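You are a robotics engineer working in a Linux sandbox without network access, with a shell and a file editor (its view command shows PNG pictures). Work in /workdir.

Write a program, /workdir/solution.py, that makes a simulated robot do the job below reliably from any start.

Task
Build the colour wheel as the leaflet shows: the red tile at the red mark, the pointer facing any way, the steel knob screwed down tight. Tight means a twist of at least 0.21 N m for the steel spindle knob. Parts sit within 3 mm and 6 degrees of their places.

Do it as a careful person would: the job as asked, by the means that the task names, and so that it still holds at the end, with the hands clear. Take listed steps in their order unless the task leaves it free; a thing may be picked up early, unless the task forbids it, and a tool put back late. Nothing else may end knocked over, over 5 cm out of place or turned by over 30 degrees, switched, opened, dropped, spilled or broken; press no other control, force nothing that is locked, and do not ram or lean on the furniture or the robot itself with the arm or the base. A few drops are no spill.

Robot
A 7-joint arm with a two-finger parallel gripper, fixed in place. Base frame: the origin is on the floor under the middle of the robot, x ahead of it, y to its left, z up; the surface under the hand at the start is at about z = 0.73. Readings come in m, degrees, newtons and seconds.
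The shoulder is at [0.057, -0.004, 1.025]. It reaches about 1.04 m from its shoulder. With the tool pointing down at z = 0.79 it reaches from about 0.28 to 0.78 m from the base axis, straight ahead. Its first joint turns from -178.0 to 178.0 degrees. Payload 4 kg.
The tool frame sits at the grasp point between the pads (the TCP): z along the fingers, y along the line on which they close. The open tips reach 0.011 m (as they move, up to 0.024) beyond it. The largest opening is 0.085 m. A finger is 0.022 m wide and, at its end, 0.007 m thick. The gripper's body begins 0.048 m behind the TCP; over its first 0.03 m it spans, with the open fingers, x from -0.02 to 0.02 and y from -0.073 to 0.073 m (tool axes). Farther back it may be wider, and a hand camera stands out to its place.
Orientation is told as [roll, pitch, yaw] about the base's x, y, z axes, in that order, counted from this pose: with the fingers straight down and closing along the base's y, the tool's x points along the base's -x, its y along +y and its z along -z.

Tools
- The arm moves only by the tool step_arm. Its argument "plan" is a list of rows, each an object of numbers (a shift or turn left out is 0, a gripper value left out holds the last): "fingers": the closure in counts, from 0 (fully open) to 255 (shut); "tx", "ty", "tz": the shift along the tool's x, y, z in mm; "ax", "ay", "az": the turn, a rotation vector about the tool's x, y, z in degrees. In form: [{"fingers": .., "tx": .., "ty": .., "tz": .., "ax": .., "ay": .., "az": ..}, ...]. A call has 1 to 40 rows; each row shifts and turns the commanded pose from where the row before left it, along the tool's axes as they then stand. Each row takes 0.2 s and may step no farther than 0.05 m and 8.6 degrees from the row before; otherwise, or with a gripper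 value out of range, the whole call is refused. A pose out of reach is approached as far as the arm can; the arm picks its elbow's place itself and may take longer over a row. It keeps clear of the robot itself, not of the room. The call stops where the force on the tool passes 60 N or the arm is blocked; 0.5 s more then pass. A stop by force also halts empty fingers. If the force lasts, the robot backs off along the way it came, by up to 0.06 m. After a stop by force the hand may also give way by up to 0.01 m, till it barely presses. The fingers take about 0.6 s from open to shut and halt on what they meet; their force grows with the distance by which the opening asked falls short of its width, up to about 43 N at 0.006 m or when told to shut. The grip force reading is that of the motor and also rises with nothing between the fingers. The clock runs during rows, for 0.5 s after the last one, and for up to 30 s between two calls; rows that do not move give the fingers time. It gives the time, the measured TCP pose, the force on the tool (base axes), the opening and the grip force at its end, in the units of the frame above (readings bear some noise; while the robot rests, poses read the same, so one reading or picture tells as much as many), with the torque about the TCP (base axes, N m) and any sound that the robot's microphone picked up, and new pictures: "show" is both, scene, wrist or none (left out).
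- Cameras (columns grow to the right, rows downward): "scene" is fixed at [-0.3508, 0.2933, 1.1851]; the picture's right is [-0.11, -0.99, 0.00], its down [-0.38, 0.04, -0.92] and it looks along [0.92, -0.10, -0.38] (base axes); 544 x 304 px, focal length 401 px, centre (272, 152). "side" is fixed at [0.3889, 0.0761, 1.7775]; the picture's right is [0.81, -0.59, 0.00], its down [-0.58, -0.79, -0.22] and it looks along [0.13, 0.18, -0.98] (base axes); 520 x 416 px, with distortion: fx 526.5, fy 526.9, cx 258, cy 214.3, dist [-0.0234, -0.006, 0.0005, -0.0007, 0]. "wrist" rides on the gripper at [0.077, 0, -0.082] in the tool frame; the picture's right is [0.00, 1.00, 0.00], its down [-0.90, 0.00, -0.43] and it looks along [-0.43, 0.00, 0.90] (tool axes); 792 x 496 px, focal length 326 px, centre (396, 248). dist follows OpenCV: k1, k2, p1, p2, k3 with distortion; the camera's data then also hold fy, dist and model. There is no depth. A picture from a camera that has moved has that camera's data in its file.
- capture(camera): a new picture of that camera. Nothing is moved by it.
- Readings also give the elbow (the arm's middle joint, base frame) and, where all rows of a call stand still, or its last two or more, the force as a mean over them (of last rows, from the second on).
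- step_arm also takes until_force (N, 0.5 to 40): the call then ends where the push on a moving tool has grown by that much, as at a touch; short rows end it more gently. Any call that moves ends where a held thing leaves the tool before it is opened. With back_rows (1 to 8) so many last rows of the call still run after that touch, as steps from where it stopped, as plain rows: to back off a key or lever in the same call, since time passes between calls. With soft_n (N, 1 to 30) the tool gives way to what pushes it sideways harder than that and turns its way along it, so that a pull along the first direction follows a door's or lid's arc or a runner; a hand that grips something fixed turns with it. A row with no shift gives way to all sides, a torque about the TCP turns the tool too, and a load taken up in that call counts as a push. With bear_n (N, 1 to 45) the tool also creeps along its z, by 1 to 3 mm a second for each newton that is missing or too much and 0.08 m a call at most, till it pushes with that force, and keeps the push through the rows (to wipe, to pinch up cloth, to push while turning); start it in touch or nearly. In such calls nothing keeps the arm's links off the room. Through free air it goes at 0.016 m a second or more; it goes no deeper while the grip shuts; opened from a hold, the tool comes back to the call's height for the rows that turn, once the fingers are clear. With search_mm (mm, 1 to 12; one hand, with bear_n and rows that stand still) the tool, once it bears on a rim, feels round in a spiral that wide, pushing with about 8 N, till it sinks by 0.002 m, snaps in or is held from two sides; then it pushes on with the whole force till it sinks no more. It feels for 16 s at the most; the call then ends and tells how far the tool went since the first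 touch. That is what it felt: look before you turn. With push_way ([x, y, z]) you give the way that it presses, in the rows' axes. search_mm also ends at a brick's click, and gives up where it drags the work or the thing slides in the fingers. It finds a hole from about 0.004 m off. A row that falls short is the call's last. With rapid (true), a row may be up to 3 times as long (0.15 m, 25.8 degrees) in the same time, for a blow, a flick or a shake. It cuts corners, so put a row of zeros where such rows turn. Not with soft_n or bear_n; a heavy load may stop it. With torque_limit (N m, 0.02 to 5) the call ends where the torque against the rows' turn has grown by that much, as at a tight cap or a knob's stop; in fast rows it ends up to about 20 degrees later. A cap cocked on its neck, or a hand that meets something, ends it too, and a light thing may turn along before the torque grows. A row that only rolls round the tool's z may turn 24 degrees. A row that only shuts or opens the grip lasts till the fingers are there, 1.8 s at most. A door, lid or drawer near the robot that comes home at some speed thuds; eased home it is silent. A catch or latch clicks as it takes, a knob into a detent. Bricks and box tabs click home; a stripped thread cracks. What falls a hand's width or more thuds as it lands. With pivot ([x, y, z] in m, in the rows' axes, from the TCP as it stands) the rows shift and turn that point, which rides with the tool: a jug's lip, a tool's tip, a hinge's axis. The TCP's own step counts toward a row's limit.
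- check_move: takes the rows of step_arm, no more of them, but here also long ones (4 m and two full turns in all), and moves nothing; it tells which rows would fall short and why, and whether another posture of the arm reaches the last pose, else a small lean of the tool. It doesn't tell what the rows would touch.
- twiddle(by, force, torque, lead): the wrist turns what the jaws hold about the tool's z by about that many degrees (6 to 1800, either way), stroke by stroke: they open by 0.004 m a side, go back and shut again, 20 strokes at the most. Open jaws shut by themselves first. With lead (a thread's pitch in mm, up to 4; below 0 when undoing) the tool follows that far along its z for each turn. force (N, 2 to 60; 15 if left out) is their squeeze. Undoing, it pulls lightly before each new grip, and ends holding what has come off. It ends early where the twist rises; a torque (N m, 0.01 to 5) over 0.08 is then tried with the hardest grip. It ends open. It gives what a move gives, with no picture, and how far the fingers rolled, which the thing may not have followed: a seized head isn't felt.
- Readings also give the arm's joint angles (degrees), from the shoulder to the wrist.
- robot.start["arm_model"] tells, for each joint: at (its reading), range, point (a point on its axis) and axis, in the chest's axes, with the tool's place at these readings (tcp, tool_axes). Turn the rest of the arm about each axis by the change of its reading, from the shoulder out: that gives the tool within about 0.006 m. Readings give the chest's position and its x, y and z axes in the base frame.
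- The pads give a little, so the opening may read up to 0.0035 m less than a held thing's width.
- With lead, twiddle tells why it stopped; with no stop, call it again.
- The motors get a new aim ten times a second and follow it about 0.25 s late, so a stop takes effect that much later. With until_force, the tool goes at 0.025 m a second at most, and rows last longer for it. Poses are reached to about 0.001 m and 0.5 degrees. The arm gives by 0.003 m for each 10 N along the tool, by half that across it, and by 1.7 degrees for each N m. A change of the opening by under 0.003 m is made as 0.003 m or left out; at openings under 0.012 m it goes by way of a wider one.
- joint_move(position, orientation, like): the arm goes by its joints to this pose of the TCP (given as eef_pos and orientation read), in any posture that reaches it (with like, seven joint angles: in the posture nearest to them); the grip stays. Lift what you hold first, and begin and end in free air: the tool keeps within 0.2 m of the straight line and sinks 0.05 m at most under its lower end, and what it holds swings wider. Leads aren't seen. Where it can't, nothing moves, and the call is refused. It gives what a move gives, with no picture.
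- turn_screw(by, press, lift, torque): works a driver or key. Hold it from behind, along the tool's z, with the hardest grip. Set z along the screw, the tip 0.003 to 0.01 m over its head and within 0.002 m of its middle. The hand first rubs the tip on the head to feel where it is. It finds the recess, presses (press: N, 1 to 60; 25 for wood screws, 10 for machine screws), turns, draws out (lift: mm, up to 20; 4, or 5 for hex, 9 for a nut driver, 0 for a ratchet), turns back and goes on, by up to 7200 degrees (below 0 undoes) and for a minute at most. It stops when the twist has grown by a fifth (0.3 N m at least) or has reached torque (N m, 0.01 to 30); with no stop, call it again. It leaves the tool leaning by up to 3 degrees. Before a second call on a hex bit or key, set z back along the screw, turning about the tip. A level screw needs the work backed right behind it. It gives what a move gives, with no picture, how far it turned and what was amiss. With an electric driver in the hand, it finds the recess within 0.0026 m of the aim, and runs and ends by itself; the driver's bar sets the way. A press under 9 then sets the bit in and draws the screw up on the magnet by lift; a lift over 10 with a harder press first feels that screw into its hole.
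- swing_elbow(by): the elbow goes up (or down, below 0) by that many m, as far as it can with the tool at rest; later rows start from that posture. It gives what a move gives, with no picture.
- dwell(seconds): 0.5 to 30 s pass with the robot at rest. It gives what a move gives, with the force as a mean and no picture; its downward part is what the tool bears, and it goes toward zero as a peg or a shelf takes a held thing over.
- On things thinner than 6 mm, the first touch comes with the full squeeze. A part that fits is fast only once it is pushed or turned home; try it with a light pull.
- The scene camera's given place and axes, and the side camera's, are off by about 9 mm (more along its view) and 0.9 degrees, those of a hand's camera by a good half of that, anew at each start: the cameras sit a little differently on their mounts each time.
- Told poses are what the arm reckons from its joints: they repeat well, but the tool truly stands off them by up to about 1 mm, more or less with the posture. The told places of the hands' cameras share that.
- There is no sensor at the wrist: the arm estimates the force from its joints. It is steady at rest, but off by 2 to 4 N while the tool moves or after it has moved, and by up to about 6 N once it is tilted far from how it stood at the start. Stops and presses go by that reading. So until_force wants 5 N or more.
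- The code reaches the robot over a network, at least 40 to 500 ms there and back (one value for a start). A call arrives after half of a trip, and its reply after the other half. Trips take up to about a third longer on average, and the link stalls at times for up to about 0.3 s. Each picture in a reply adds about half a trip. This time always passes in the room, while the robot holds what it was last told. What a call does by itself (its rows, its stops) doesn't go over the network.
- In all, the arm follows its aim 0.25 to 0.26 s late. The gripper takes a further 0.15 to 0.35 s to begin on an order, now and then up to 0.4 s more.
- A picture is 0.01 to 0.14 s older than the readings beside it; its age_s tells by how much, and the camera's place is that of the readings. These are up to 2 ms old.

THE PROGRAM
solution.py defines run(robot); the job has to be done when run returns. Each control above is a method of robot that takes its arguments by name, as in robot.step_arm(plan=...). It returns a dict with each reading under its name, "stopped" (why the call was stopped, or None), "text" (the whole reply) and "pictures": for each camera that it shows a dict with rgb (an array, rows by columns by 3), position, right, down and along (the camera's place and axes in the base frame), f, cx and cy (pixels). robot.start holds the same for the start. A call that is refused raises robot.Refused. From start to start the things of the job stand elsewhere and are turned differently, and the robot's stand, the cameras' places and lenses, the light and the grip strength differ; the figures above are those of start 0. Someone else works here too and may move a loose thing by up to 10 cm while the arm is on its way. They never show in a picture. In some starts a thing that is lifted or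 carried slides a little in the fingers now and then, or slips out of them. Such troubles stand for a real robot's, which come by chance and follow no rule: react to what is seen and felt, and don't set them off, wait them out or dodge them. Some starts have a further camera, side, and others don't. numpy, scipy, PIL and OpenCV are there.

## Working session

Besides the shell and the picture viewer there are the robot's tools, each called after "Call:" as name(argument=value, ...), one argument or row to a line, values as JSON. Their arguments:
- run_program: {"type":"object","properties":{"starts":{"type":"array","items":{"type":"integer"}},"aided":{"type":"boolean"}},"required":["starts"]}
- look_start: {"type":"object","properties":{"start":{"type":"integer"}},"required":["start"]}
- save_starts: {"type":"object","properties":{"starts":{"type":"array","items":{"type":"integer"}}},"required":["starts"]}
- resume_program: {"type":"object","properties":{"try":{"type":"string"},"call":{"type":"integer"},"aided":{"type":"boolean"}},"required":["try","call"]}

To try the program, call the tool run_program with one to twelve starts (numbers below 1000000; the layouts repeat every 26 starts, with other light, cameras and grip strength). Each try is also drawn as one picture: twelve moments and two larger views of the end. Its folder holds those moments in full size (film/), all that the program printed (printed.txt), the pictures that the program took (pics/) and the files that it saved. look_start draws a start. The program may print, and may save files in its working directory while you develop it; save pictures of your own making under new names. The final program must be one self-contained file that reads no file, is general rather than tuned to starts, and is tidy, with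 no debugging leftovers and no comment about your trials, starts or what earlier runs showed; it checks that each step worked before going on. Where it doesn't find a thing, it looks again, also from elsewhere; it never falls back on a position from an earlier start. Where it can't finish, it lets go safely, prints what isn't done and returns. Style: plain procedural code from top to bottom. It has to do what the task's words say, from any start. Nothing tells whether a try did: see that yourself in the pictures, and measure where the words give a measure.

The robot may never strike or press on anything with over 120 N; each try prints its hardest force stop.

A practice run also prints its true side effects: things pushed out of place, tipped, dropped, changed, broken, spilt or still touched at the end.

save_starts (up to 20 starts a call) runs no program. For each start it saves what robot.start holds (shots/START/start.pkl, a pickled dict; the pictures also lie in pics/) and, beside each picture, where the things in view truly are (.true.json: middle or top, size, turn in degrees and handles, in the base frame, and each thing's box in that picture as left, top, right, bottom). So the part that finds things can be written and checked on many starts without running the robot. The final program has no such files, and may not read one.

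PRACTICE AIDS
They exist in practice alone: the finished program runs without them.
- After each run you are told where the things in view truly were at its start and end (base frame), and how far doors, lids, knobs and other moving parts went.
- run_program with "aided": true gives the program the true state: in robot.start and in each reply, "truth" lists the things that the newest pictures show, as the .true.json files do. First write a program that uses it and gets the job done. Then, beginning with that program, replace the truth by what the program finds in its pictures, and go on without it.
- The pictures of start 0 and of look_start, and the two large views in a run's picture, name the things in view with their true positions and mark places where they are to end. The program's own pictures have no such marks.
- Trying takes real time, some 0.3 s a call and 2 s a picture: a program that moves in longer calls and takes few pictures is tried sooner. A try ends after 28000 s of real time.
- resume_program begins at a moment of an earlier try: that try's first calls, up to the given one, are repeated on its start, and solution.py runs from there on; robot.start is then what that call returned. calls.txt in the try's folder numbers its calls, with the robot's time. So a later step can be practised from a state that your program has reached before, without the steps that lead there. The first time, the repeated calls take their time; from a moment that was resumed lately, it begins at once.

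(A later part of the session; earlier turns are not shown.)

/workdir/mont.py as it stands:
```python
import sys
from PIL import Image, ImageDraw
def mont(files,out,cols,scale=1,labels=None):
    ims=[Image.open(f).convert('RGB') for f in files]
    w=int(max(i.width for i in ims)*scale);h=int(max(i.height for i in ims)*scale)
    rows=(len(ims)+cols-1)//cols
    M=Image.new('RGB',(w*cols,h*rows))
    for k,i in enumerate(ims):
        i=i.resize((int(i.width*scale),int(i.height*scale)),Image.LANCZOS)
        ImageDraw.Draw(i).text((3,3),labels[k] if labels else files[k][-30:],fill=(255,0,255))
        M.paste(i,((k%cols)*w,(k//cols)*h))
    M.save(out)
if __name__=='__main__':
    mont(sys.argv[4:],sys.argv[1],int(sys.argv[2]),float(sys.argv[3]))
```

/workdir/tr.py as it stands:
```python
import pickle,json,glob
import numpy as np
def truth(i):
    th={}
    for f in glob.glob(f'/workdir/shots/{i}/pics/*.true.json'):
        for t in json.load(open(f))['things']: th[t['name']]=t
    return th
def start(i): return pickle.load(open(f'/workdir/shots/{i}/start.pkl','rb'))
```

```bash
cd /workdir; cat > lib0.py <<'E'
import numpy as np, pickle
from scipy.spatial.transform import Rotation as Rot
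R0=np.diag([-1.,1,-1])
def rot_of(r): return Rot.from_euler('xyz',r['orientation'],degrees=True).as_matrix()@R0
def down(yaw,pitch=0): return Rot.from_euler('z',yaw,degrees=True).as_matrix()@Rot.from_euler('y',pitch,degrees=True).as_matrix()@R0
def rows_to(p0,Ra,p1,Rb,step=0.04,astep=8,n=None):
    rv=Rot.from_matrix(Ra.T@Rb).as_rotvec()
    n=n or int(max(1,np.ceil(np.linalg.norm(p1-p0)/step),np.ceil(np.degrees(np.linalg.norm(rv))/astep)))
    rows=[];R=Ra
    for i in range(n):
        t=R.T@(p1-p0)/n*1000;a=np.degrees(rv)/n
        rows.append(dict(tx=float(t[0]),ty=float(t[1]),tz=float(t[2]),ax=float(a[0]),ay=float(a[1]),az=float(a[2])))
        R=R@Rot.from_rotvec(rv/n).as_matrix()
    return rows
class A:
    def __init__(s,robot): s.robot=robot;s.r=robot.start;s.log=[]
    @property
    def p(s): return np.array(s.r['eef_pos'])
    @property
    def R(s): return rot_of(s.r)
    def go(s,p,R=None,step=0.04,**k):
        R=s.R if R is None else R
        rows=rows_to(s.p,s.R,np.array(p,float),R,step)
        while len(rows)>40:
            s.r=s.robot.step_arm(plan=rows[:40]);rows=rows[40:]
        s.r=s.robot.step_arm(plan=rows,**k)
        print('go',np.round(p,4),'->',s.r['eef_pos'],s.r['orientation'],s.r['stopped'],s.r['ft_force'],s.r['joint angles'],s.r['t'])
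        if s.r.get('pictures'): s.log.append(s.r)
        return s.r
    def save(s): pickle.dump(s.log,open('log.pkl','wb'))
E
cat lib0.py > solution.py; cat >> solution.py <<'E'
def run(robot):
    a=A(robot)
    th={t['name']:t for t in robot.start['truth']} if isinstance(robot.start['truth'],list) else robot.start['truth']
    print(th)
    c=np.array(th['colour wheel base']['centre'])
    u=np.array([1,1,0])/2**.5; v=np.array([-1,1,0])/2**.5
    z=np.array([0,0,1.])
    c[2]=0
    a.go(c+z*1.05,down(45),show='wrist')
    print(a.r['text']); print(a.r.keys())
    a.go(c+z*0.98+u*.10,down(45,-20),show='wrist')
    a.go(c+z*0.94+u*.17+v*.1,down(45,-20),show='wrist')
    a.go(c+z*0.94+u*.17-v*.1,down(45,-20),show='wrist')
    a.go(c+z*0.88+u*.14-v*.1,down(45,-20),show='wrist')
    a.go(c+z*0.88+u*.14+v*.1,down(45,-20),show='wrist')
    a.go(c+z*0.90,down(45),show='wrist')
    a.go(c+z*0.87+u*.02,down(45),show='wrist')
    a.go(c+z*0.87+u*.02,down(45,20),show='wrist')
    p=np.array(th['wooden pointer']['centre'])
    a.go(p+z*0.13,down(45))
    a.go(p+z*0.05,down(45),show='wrist')
    p=np.array(th['steel spindle knob']['centre'])
    a.go(p+z*0.05,down(45),show='wrist')
    p=np.array(th['brass spacer']['centre'])
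    a.go(p+z*0.04,down(45),show='wrist')
    p=np.array(th['green wheel tile']['centre'])
    a.go(p+z*0.04,down(45),show='wrist')
    a.r=robot.step_arm(plan=[dict(fingers=255)],show='wrist');a.log.append(a.r);print(a.r['text'])
    for f in (230,200,150,128,100,50,0):
        a.r=robot.step_arm(plan=[dict(fingers=f)],show='wrist');a.log.append(a.r);print(f,a.r['width'],a.r['finger_force'],a.r['t'],a.r['eef_pos'])
    a.save()
E
```

```text
(no output)
```

Call:
run_program(
  starts=[0],
  aided=true,
)

```text
start 0: the program ran to its end; ended at 34 s after 22 calls; force stops 0; side effects: none; picture: runs/003_start0/film.png
truly, at the start (base frame, m): red wheel tile middle [0.45, 0.549, 0.747], turned -149.0 degrees; orange wheel tile middle [0.718, 0.237, 0.747], turned -138.0 degrees; yellow wheel tile middle [0.349, 0.344, 0.747], turned -16.0 degrees; green wheel tile middle [0.657, 0.002, 0.747], turned 64.0 degrees; teal wheel tile middle [0.778, 0.177, 0.747], turned 42.0 degrees; blue wheel tile middle [0.223, 0.393, 0.744], turned -70.0 degrees; purple wheel tile middle [0.728, 0.067, 0.747], turned -83.0 degrees; pink wheel tile middle [0.491, 0.463, 0.747], turned -138.0 degrees; black tone disc middle [0.329, 0.445, 0.745], turned 133.0 degrees; grey tone disc middle [0.631, 0.129, 0.745], turned -44.0 degrees; white tone disc middle [0.354, 0.252, 0.745], turned 134.0 degrees; brass spacer middle [0.505, 0.028, 0.738], turned -45.0 degrees; wooden pointer middle [0.44, 0.185, 0.75], turned -45.0 degrees; steel spindle knob middle [0.538, 0.081, 0.747], turned -48.0 degrees; colour wheel board middle [0.53, 0.276, 0.738], turned -45.0 degrees; colour wheel base middle [0.552, 0.297, 0.786], turned -45.0 degrees
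truly, at the end (base frame, m): red wheel tile middle [0.45, 0.549, 0.747], turned -149.0 degrees; orange wheel tile middle [0.718, 0.237, 0.747], turned -138.0 degrees; yellow wheel tile middle [0.349, 0.344, 0.747], turned -16.0 degrees; green wheel tile middle [0.657, 0.002, 0.747], turned 64.0 degrees; teal wheel tile middle [0.778, 0.177, 0.747], turned 42.0 degrees; blue wheel tile middle [0.223, 0.393, 0.744], turned -70.0 degrees; purple wheel tile middle [0.728, 0.067, 0.747], turned -83.0 degrees; pink wheel tile middle [0.491, 0.463, 0.747], turned -138.0 degrees; black tone disc middle [0.329, 0.445, 0.745], turned 133.0 degrees; grey tone disc middle [0.631, 0.129, 0.745], turned -44.0 degrees; white tone disc middle [0.354, 0.252, 0.745], turned 134.0 degrees; brass spacer middle [0.505, 0.028, 0.738], turned -45.0 degrees; wooden pointer middle [0.44, 0.185, 0.75], turned -45.0 degrees; steel spindle knob middle [0.538, 0.081, 0.747], turned -48.0 degrees; colour wheel board middle [0.53, 0.276, 0.738], turned -45.0 degrees; colour wheel base middle [0.552, 0.297, 0.786], turned -45.0 degrees
9, 63.9, 52.4, 68.8, 164.3] 4.0
go [0.6015 0.4879 0.94  ] -> [0.6028, 0.4873, 0.9396] [-0.5, -20.1, 44.8] None [-0.9, -0.6, 2.3] [21.7, 60.4, -60.7, 52.8, 57.4, 69.3, 157.3] 5.4
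go [0.7429 0.3465 0.94  ] -> [0.7324, 0.3573, 0.9391] [0.3, -20.2, 44.6] None [-3.0, 1.5, 0.5] [9.4, 76.2, -100.3, 38.8, 90.6, 87.0, 175.2] 8.2
go [0.7217 0.3253 0.88  ] -> [0.7211, 0.3258, 0.8805] [0.0, -20.4, 45.1] None [-1.2, 0.6, 1.3] [1.1, 81.2, -99.3, 54.0, 92.1, 82.6, 169.1] 9.2
go [0.5803 0.4667 0.88  ] -> [0.5807, 0.466, 0.8801] [-0.2, -19.7, 45.0] None [-0.9, -0.5, 1.6] [14.0, 79.2, -96.5, 66.4, 94.4, 84.4, 143.7] 10.9
go [0.552 0.297 0.9  ] -> [0.5523, 0.2975, 0.8997] [0.0, -0.2, 45.1] None [-0.2, 0.5, 0.7] [2.2, 75.1, -97.1, 69.0, 78.5, 101.7, 151.8] 12.6
go [0.5661 0.3111 0.87  ] -> [0.5662, 0.3109, 0.8694] [0.1, 0.3, 45.0] None [-2.2, -0.8, 0.0] [4.3, 77.4, -94.5, 65.6, 80.1, 99.4, 153.9] 13.4
go [0.5661 0.3111 0.87  ] -> [0.5654, 0.311, 0.8706] [0.1, 19.9, 45.0] None [-0.4, 0.8, -0.3] [21.8, 78.3, -83.8, 29.0, 76.5, 117.0, 173.3] 14.7
go [0.44  0.185 0.88 ] -> [0.4403, 0.1849, 0.8802] [-0.4, 0.0, 45.0] None [-1.4, -0.5, 0.1] [-17.3, 68.6, -95.4, 103.9, 68.2, 90.1, 137.5] 16.8
go [0.44  0.185 0.8  ] -> [0.4399, 0.1852, 0.7998] [0.0, 0.0, 44.9] None [-1.2, -0.5, 1.8] [-16.8, 75.6, -88.4, 108.3, 76.8, 84.0, 134.2] 18.0
go [0.538 0.081 0.797] -> [0.5386, 0.0816, 0.7964] [0.3, 0.2, 45.0] None [-0.5, -0.3, 0.4] [-28.6, 78.9, -88.7, 95.4, 78.7, 87.8, 158.6] 20.2
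go [0.505 0.028 0.778] -> [0.5052, 0.0276, 0.7782] [-0.1, -0.1, 45.1] None [-2.2, 0.3, 1.2] [-37.5, 80.1, -88.4, 104.5, 80.9, 85.9, 158.5] 22.0
go [0.657 0.002 0.787] -> [0.6156, 0.009, 0.7845] [0.1, -0.1, 45.1] None [-1.8, 1.3, 1.5] [-30.8, 89.4, -99.6, 80.3, 91.0, 99.5, 175.6] 23.7
t: 25.3
eef_pos: [0.6153, 0.0093, 0.785]
orientation: [0.0, -0.1, 45.1]
ft_force: [-1.8, 0.6, 0.8]
mean force: [-1.77, 0.91, 1.19]
wrist_torque: [-0.15, -0.29, 0.06]
width: 0.0
finger_force: 33.7
joint angles: [-30.8, 89.3, -99.5, 80.4, 90.9, 99.4, 175.5]
elbow: [0.415, -0.226, 1.0361]
joints allow a turn about the tool's z of: [350.0, 0.0]
chest position: [0.0, -0.0, 1.0248]
chest axes: [[1.0, 0.0, 0.0], [0.0, 1.0, 0.0], [0.0, 0.0, 1.0]]
230 0.008 0.0 26.5 [0.6152, 0.0094, 0.7839]
200 0.018 0.1 27.8 [0.6153, 0.0094, 0.784]
150 0.0348 0.1 29.0 [0.6153, 0.0094, 0.784]
128 0.0428 0.0 30.2 [0.6153, 0.0095, 0.784]
100 0.052 0.1 31.5 [0.6153, 0.0094, 0.784]
50 0.0688 0.2 32.7 [0.6153, 0.0094, 0.784]
0 0.0848 0.0 34.1 [0.6153, 0.0095, 0.784]
```

```bash
cd /workdir; ls -R runs/003_start0; head -c 3000 runs/003_start0/printed.txt | tail -c 100; grep -v "^{" runs/003_start0/printed.txt | head -30; cat runs/003_start0/calls.txt | cut -c1-200
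```

```text
runs/003_start0:
calls.txt
film
film.png
log.pkl
pics
printed.txt
solution.py

runs/003_start0/film:
00_0s.png
01_5s.png
02_5s.png
03_11s.png
04_17s.png
05_17s.png
06_22s.png
07_22s.png
08_28s.png
09_34s.png
10_34s.png
11_34s.png

runs/003_start0/pics:
000_scene.json
000_scene.png
000_side.json
000_side.png
000_wrist.json
000_wrist.png
001_wrist.json
001_wrist.png
002_wrist.json
002_wrist.png
003_wrist.json
003_wrist.png
005_wrist.json
005_wrist.png
006_wrist.json
006_wrist.png
007_wrist.json
007_wrist.png
009_wrist.json
009_wrist.png
010_wrist.json
010_wrist.png
011_wrist.json
011_wrist.png
014_wrist.json
014_wrist.png
015_wrist.json
015_wrist.png
016_wrist.json
016_wrist.png
018_wrist.json
018_wrist.png
019_wrist.json
019_wrist.png
020_wrist.json
020_wrist.png
021_wrist.json
021_wrist.png
023_wrist.json
023_wrist.png
024_wrist.json
024_wrist.png
025_wrist.json
025_wrist.png
026_wrist.json
026_wrist.png
027_wrist.json
027_wrist.png
ft_force: [-1.2, -1.1, 0.1]
wrist_torque: [0.0, -0.29, 0.02]
width: 0.0853
finger_force: 0.0
joint ago [0.552 0.297 1.05 ] -> [0.5514, 0.2975, 1.0503] [-0.1, 0.0, 45.0] None [-1.2, -1.1, 0.1] [9.5, 50.1, -65.9, 49.6, 45.4, 100.3, 170.6] 2.4
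t: 2.4
eef_pos: [0.5514, 0.2975, 1.0503]
orientation: [-0.1, 0.0, 45.0]
ft_force: [-1.2, -1.1, 0.1]
wrist_torque: [0.0, -0.29, 0.02]
width: 0.0853
finger_force: 0.0
joint angles: [9.5, 50.1, -65.9, 49.6, 45.4, 100.3, 170.6]
elbow: [0.376, 0.044, 1.299]
joints allow a turn about the tool's z of: [360.0, -10.0]
chest position: [0.0, -0.0, 1.0248]
chest axes: [[1.0, 0.0001, 0.0], [-0.0001, 1.0, 0.0], [0.0, 0.0, 1.0]]
dict_keys(['stopped', 'text', 't', 'eef_pos', 'orientation', 'ft_force', 'wrist_torque', 'width', 'finger_force', 'joint angles', 'elbow', "joints allow a turn about the tool's z of", 'chest position', 'chest axes', 'truth', 'pictures'])
go [0.6227 0.3677 0.98  ] -> [0.6223, 0.3676, 0.9801] [0.4, -19.8, 45.1] None [-1.2, -1.3, 0.9] [4.6, 53.8, -65.9, 63.9, 52.4, 68.8, 164.3] 4.0
go [0.6015 0.4879 0.94  ] -> [0.6028, 0.4873, 0.9396] [-0.5, -20.1, 44.8] None [-0.9, -0.6, 2.3] [21.7, 60.4, -60.7, 52.8, 57.4, 69.3, 157.3] 5.4
go [0.7429 0.3465 0.94  ] -> [0.7324, 0.3573, 0.9391] [0.3, -20.2, 44.6] None [-3.0, 1.5, 0.5] [9.4, 76.2, -100.3, 38.8, 90.6, 87.0, 175.2] 8.2
go [0.7217 0.3253 0.88  ] -> [0.7211, 0.3258, 0.8805] [0.0, -20.4, 45.1] None [-1.2, 0.6, 1.3] [1.1, 81.2, -99.3, 54.0, 92.1, 82.6, 169.1] 9.2
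go [0.5803 0.4667 0.88  ] -> [0.5807, 0.466, 0.8801] [-0.2, -19.7, 45.0] None [-0.9, -0.5, 1.6] [14.0, 79.2, -96.5, 66.4, 94.4, 84.4, 143.7] 10.9
go [0.552 0.297 0.9  ] -> [0.5523, 0.2975, 0.8997] [0.0, -0.2, 45.1] None [-0.2, 0.5, 0.7] [2.2, 75.1, -97.1, 69.0, 78.5, 101.7, 151.8] 12.6
go [0.5661 0.3111 0.87  ] -> [0.5662, 0.3109, 0.8694] [0.1, 0.3, 45.0] None [-2.2, -0.8, 0.0] [4.3, 77.4, -94.5, 65.6, 80.1, 99.4, 153.9] 13.4
go [0.5661 0.3111 0.87  ] -> [0.5654, 0.311, 0.8706] [0.1, 19.9, 45.0] None [-0.4, 0.8, -0.3] [21.8, 78.3, -83.8, 29.0, 76.5, 117.0, 173.3] 14.7
go [0.44  0.185 0.88 ] -> [0.4403, 0.1849, 0.8802] [-0.4, 0.0, 45.0] None [-1.4, -0.5, 0.1] [-17.3, 68.6, -95.4, 103.9, 68.2, 90.1, 137.5] 16.8
go [0.44  0.185 0.8  ] -> [0.4399, 0.1852, 0.7998] [0.0, 0.0, 44.9] None [-1.2, -0.5, 1.8] [-16.8, 75.6, -88.4, 108.3, 76.8, 84.0, 134.2] 18.0
go [0.538 0.081 0.797] -> [0.5386, 0.0816, 0.7964] [0.3, 0.2, 45.0] None [-0.5, -0.3, 0.4] [-28.6, 78.9, -88.7, 95.4, 78.7, 87.8, 158.6] 20.2
go [0.505 0.028 0.778] -> [0.5052, 0.0276, 0.7782] [-0.1, -0.1, 45.1] None [-2.2, 0.3, 1.2] [-37.5, 80.1, -88.4, 104.5, 80.9, 85.9, 158.5] 22.0
go [0.657 0.002 0.787] -> [0.6156, 0.009, 0.7845] [0.1, -0.1, 45.1] None [-1.8, 1.3, 1.5] [-30.8, 89.4, -99.6, 80.3, 91.0, 99.5, 175.6] 23.7
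t: 25.3
eef_pos: [0.6153, 0.0093, 0.785]
orientation: [0.0, -0.1, 45.1]
1 2.4 s step_arm
2 4.0 s step_arm
3 5.4 s step_arm
4 8.2 s step_arm
5 9.2 s step_arm
6 10.9 s step_arm
7 12.6 s step_arm
8 13.4 s step_arm
9 14.7 s step_arm
10 16.8 s step_arm
11 18.0 s step_arm
12 20.2 s step_arm
13 22.0 s step_arm
14 23.7 s step_arm
15 25.3 s step_arm
16 26.5 s step_arm
17 27.8 s step_arm
18 29.0 s step_arm
19 30.2 s step_arm
20 31.5 s step_arm
21 32.7 s step_arm
22 34.1 s step_arm
```

```bash
cd /workdir; P=runs/003_start0/pics; python3 mont.py v/a.png 2 1 $P/00{1,2,3,5,6,7}_wrist.png; python3 mont.py v/b.png 2 1 $P/0{09,10,11,14,15,16}_wrist.png;  python3 mont.py v/c.png 2 1 $P/0{18,19,20,23,25,27}_wrist.png
```

```text
(no output)
```

View /workdir/v/a.png

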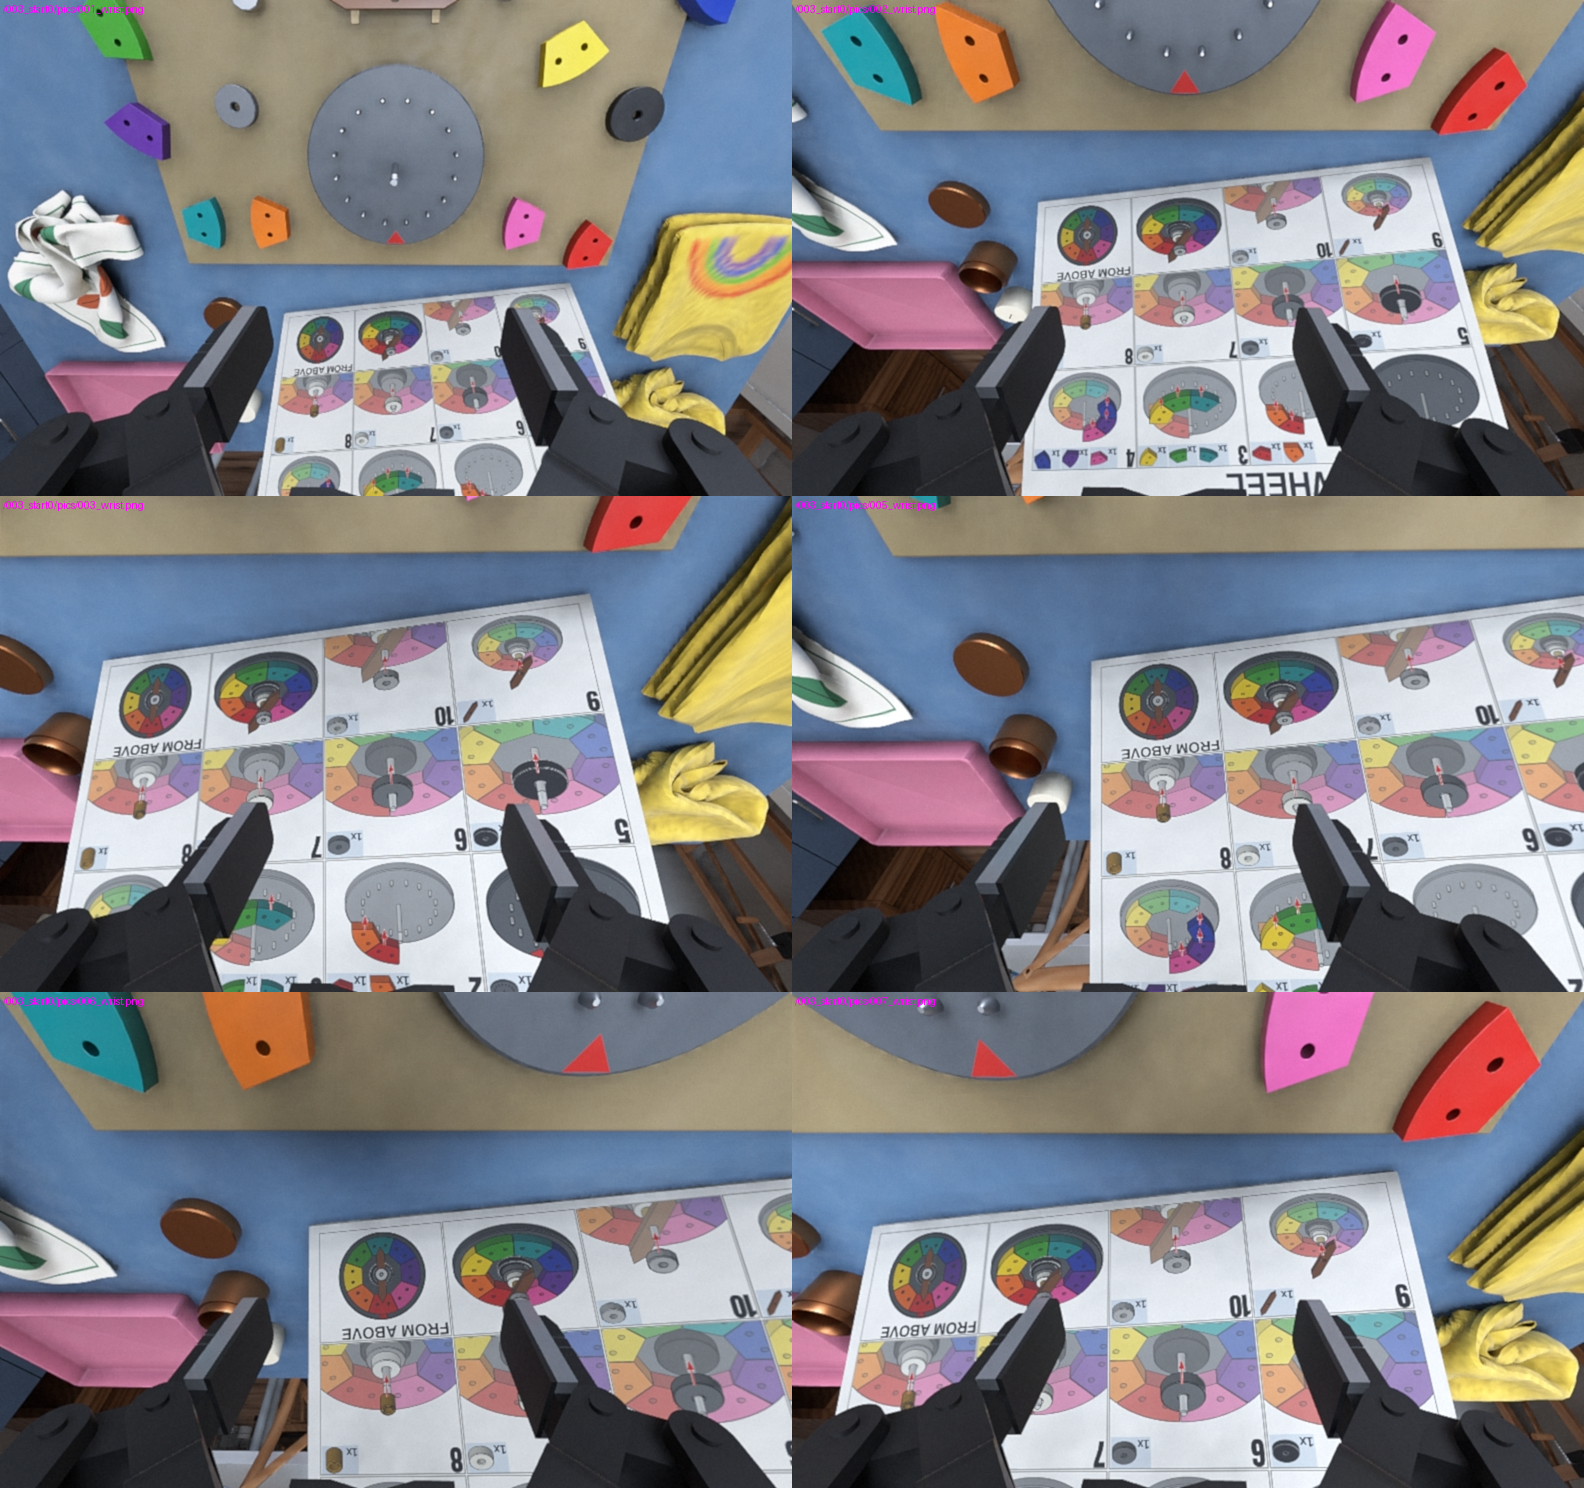

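View /workdir/v/b.png

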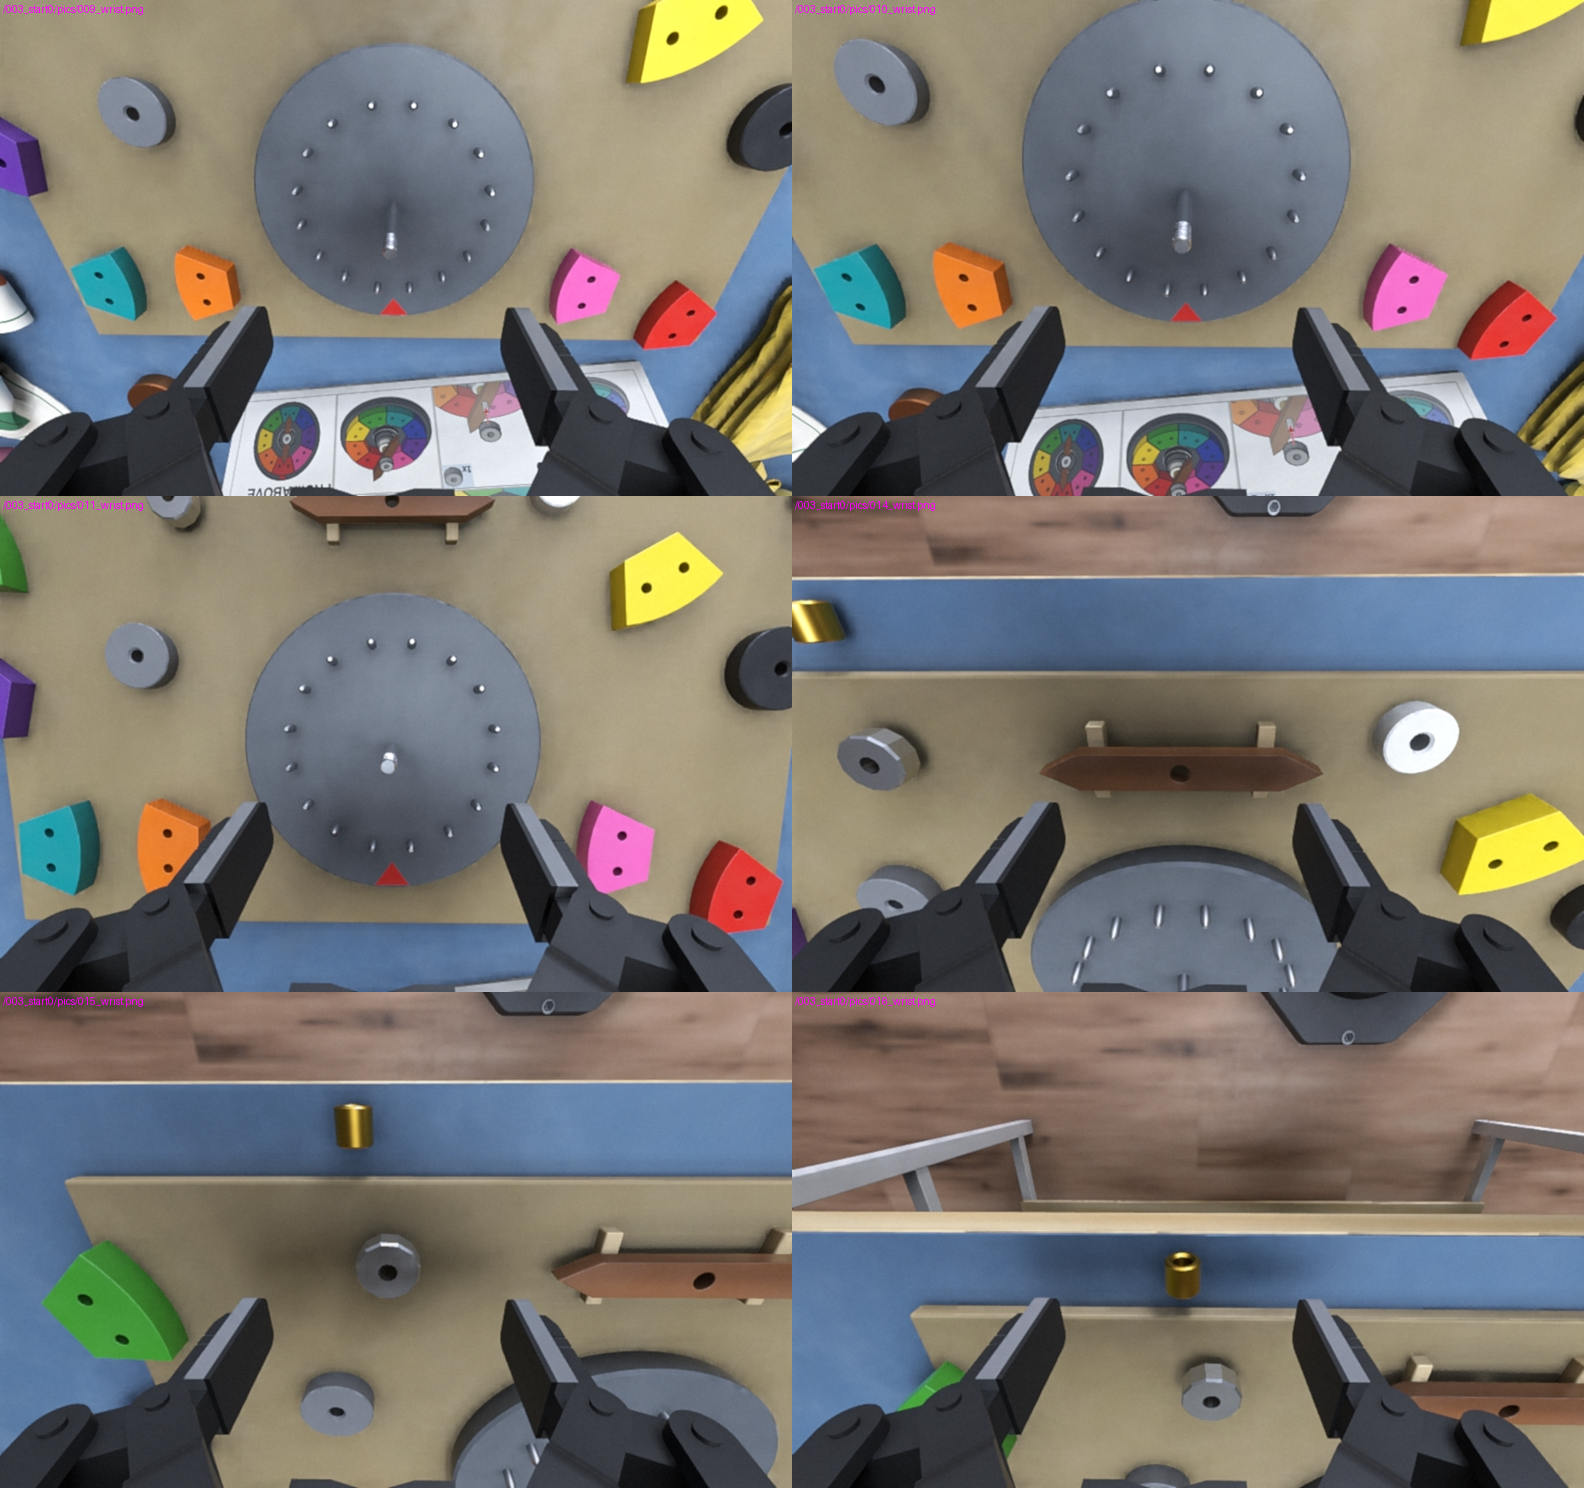

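View /workdir/v/c.png

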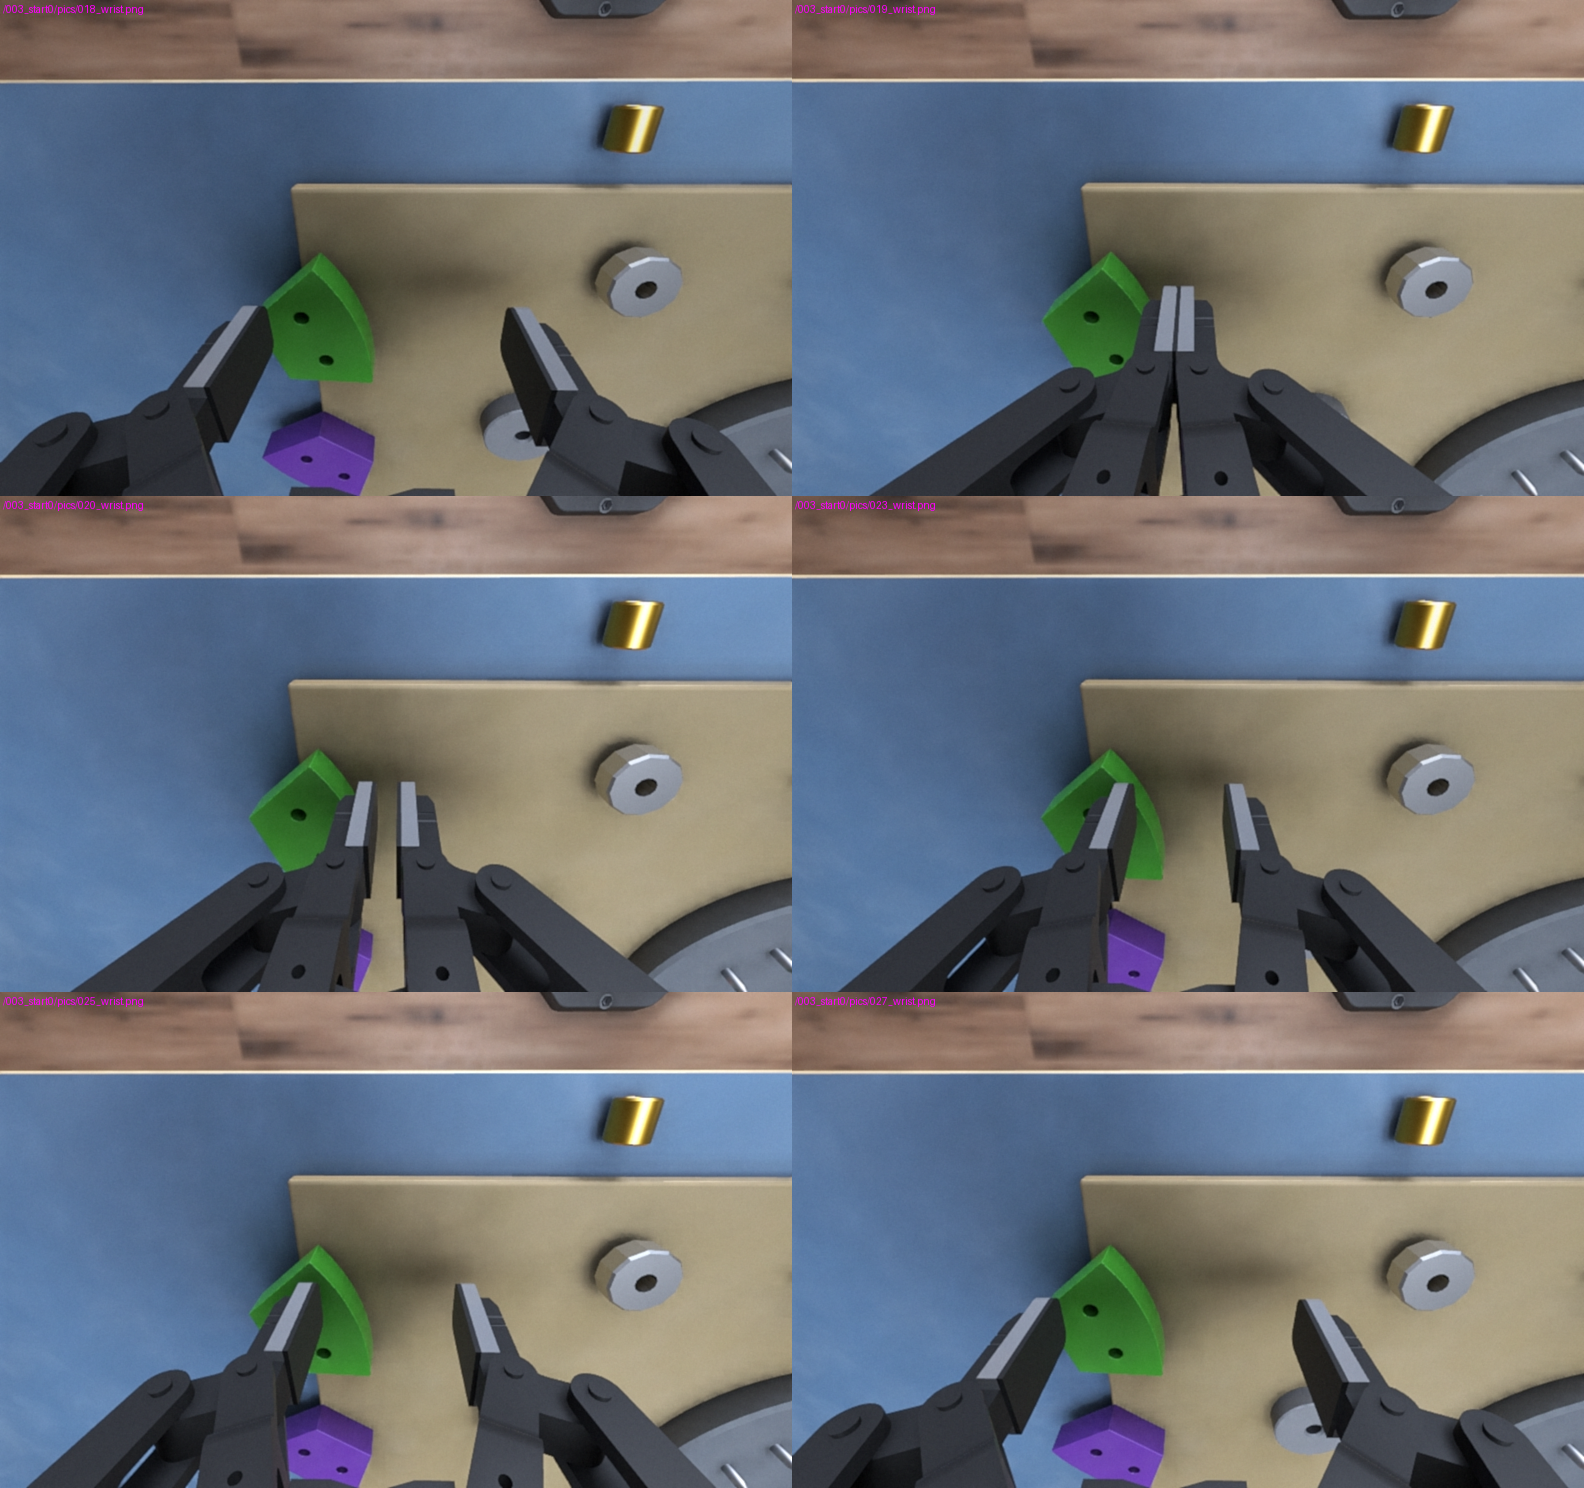

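```bash
cd /workdir; python3 - <<'E'
from tr import *
import cv2
for i in range(26):
    s=start(i);th=truth(i)
    w=s['pictures']['wrist']
    ps={n:np.array(t['centre']) for n,t in th.items() if 'board' not in n and 'shirt' not in n and 'base' not in n}
    sh=np.array(s['arm_model']['point'][1])
    r=sorted([(round(float(np.linalg.norm(p[:2]-sh[:2])),3),n.split()[0]) for n,p in ps.items()])
    gaps=sorted([(round(float(np.linalg.norm(ps[a]-ps[b])-th[a]['size'][0]/2-th[b]['size'][0]/2),3),a.split()[0],b.split()[0]) for a in ps for b in ps if a<b and 'pointer' not in a+b])
    print(i,w['f'],w['rgb'].shape[:2],w.get('dist'),r[0],r[-3:],gaps[:2],th['wooden pointer']['yaw'],s['joint angles'][2],s['joint angles'][6])
E
python3 - <<'E'
from PIL import Image
P='/workdir/runs/003_start0/pics/'
M=Image.new('RGB',(1600,1200))
def cr(f,box,pos,s):
    im=Image.open(P+f).crop(box);M.paste(im.resize((im.width*s,im.height*s),Image.BICUBIC),pos)
cr('010_wrist.png',(300,170,500,330),(0,0),4)
cr('014_wrist.png',(260,340,460,496),(800,0),4)
cr('018_wrist.png',(570,90,700,330),(0,640),2)
cr('016_wrist.png',(350,240,480,440),(300,640),3)
cr('018_wrist.png',(250,240,390,390),(700,640),4)
cr('007_wrist.png',(60,210,200,350),(1200,640),3)
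M.save('/workdir/v/a.png')
E
```

```text
0 325.9 (496, 792) None (0.392, 'white') [(0.679, 'red'), (0.704, 'orange'), (0.744, 'teal')] [(0.017, 'orange', 'teal'), (0.027, 'pink', 'red')] -45.0 -63.2 151.8
1 325.9 (496, 792) None (0.347, 'white') [(0.709, 'purple'), (0.717, 'orange'), (0.762, 'teal')] [(0.013, 'green', 'grey'), (0.016, 'green', 'purple')] -45.0 85.4 136.6
2 325.9 (496, 792) None (0.392, 'white') [(0.695, 'red'), (0.699, 'orange'), (0.738, 'teal')] [(0.023, 'green', 'steel'), (0.028, 'brass', 'steel')] -45.0 45.1 -157.0
3 325.9 (496, 792) None (0.393, 'white') [(0.676, 'red'), (0.739, 'teal'), (0.798, 'brass')] [(0.008, 'blue', 'white'), (0.021, 'grey', 'orange')] -45.0 41.9 -150.7
4 325.9 (496, 792) None (0.444, 'blue') [(0.753, 'purple'), (0.769, 'orange'), (0.892, 'teal')] [(0.019, 'brass', 'steel'), (0.025, 'grey', 'orange')] -45.0 20.2 -164.1
5 325.9 (496, 792) None (0.32, 'black') [(0.632, 'pink'), (0.638, 'orange'), (0.679, 'teal')] [(0.01, 'purple', 'teal'), (0.027, 'pink', 'red')] -45.0 -77.5 137.1
6 325.9 (496, 792) None (0.301, 'white') [(0.677, 'orange'), (0.691, 'teal'), (0.759, 'brass')] [(0.017, 'pink', 'red'), (0.032, 'green', 'steel')] -45.0 0.0 112.5
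7 325.9 (496, 792) None (0.355, 'wooden') [(0.631, 'red'), (0.64, 'orange'), (0.648, 'teal')] [(0.012, 'orange', 'teal'), (0.02, 'grey', 'purple')] -45.0 42.1 -147.0
8 325.9 (496, 792) None (0.379, 'grey') [(0.67, 'purple'), (0.729, 'orange'), (0.807, 'teal')] [(0.02, 'pink', 'red'), (0.024, 'black', 'yellow')] -45.0 -5.2 135.1
9 325.9 (496, 792) None (0.383, 'white') [(0.706, 'orange'), (0.763, 'brass'), (0.8, 'teal')] [(0.004, 'pink', 'red'), (0.024, 'brass', 'orange')] -45.0 -2.8 138.6
10 325.9 (496, 792) None (0.449, 'white') [(0.732, 'purple'), (0.814, 'brass'), (0.847, 'teal')] [(0.003, 'pink', 'red'), (0.032, 'white', 'yellow')] -45.0 -65.0 145.6
11 325.9 (496, 792) None (0.359, 'brass') [(0.692, 'red'), (0.712, 'orange'), (0.757, 'teal')] [(0.024, 'pink', 'red'), (0.025, 'green', 'purple')] -45.0 -64.1 149.4
12 325.9 (496, 792) None (0.46, 'white') [(0.776, 'orange'), (0.791, 'teal'), (0.865, 'brass')] [(0.013, 'orange', 'teal'), (0.036, 'brass', 'teal')] -45.0 -45.2 143.7
13 325.9 (496, 792) None (0.363, 'wooden') [(0.624, 'red'), (0.636, 'pink'), (0.697, 'teal')] [(0.018, 'pink', 'red'), (0.024, 'green', 'purple')] -45.0 29.8 -149.5
14 325.9 (496, 792) None (0.393, 'blue') [(0.719, 'purple'), (0.744, 'orange'), (0.857, 'teal')] [(0.016, 'pink', 'red'), (0.018, 'black', 'yellow')] -45.0 -6.6 125.5
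15 325.9 (496, 792) None (0.368, 'white') [(0.668, 'purple'), (0.734, 'orange'), (0.816, 'teal')] [(0.03, 'pink', 'red'), (0.04, 'black', 'red')] -45.0 -55.1 143.4
16 325.9 (496, 792) None (0.383, 'brass') [(0.738, 'grey'), (0.749, 'orange'), (0.868, 'teal')] [(0.023, 'green', 'purple'), (0.027, 'pink', 'red')] -45.0 35.6 -136.6
17 325.9 (496, 792) None (0.421, 'black') [(0.708, 'orange'), (0.713, 'red'), (0.789, 'teal')] [(0.01, 'brass', 'green'), (0.017, 'pink', 'red')] -45.0 -0.6 120.2
18 325.9 (496, 792) None (0.305, 'blue') [(0.642, 'purple'), (0.677, 'orange'), (0.724, 'teal')] [(0.01, 'pink', 'red'), (0.017, 'orange', 'teal')] -45.0 -9.0 139.1
19 325.9 (496, 792) None (0.458, 'white') [(0.748, 'pink'), (0.826, 'orange'), (0.855, 'teal')] [(0.026, 'blue', 'white'), (0.028, 'black', 'blue')] -45.0 0.0 110.3
20 325.9 (496, 792) None (0.387, 'blue') [(0.652, 'orange'), (0.694, 'red'), (0.741, 'teal')] [(0.019, 'pink', 'red'), (0.024, 'black', 'yellow')] -45.0 1.3 111.8
21 325.9 (496, 792) None (0.409, 'blue') [(0.683, 'red'), (0.749, 'orange'), (0.778, 'teal')] [(0.008, 'brass', 'green'), (0.014, 'pink', 'yellow')] -45.0 -38.1 139.0
22 325.9 (496, 792) None (0.425, 'brass') [(0.733, 'teal'), (0.751, 'orange'), (0.769, 'white')] [(0.021, 'brass', 'steel'), (0.027, 'pink', 'yellow')] -45.0 79.3 135.5
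23 325.9 (496, 792) None (0.425, 'wooden') [(0.701, 'orange'), (0.772, 'teal'), (0.813, 'brass')] [(0.02, 'green', 'purple'), (0.038, 'purple', 'teal')] -45.0 41.5 -140.4
24 325.9 (496, 792) None (0.462, 'white') [(0.752, 'purple'), (0.766, 'orange'), (0.873, 'teal')] [(0.007, 'pink', 'red'), (0.022, 'grey', 'purple')] -45.0 39.3 -149.8
25 325.9 (496, 792) None (0.383, 'white') [(0.649, 'pink'), (0.694, 'teal'), (0.778, 'grey')] [(0.02, 'purple', 'teal'), (0.026, 'brass', 'green')] -45.0 -1.0 105.5
```

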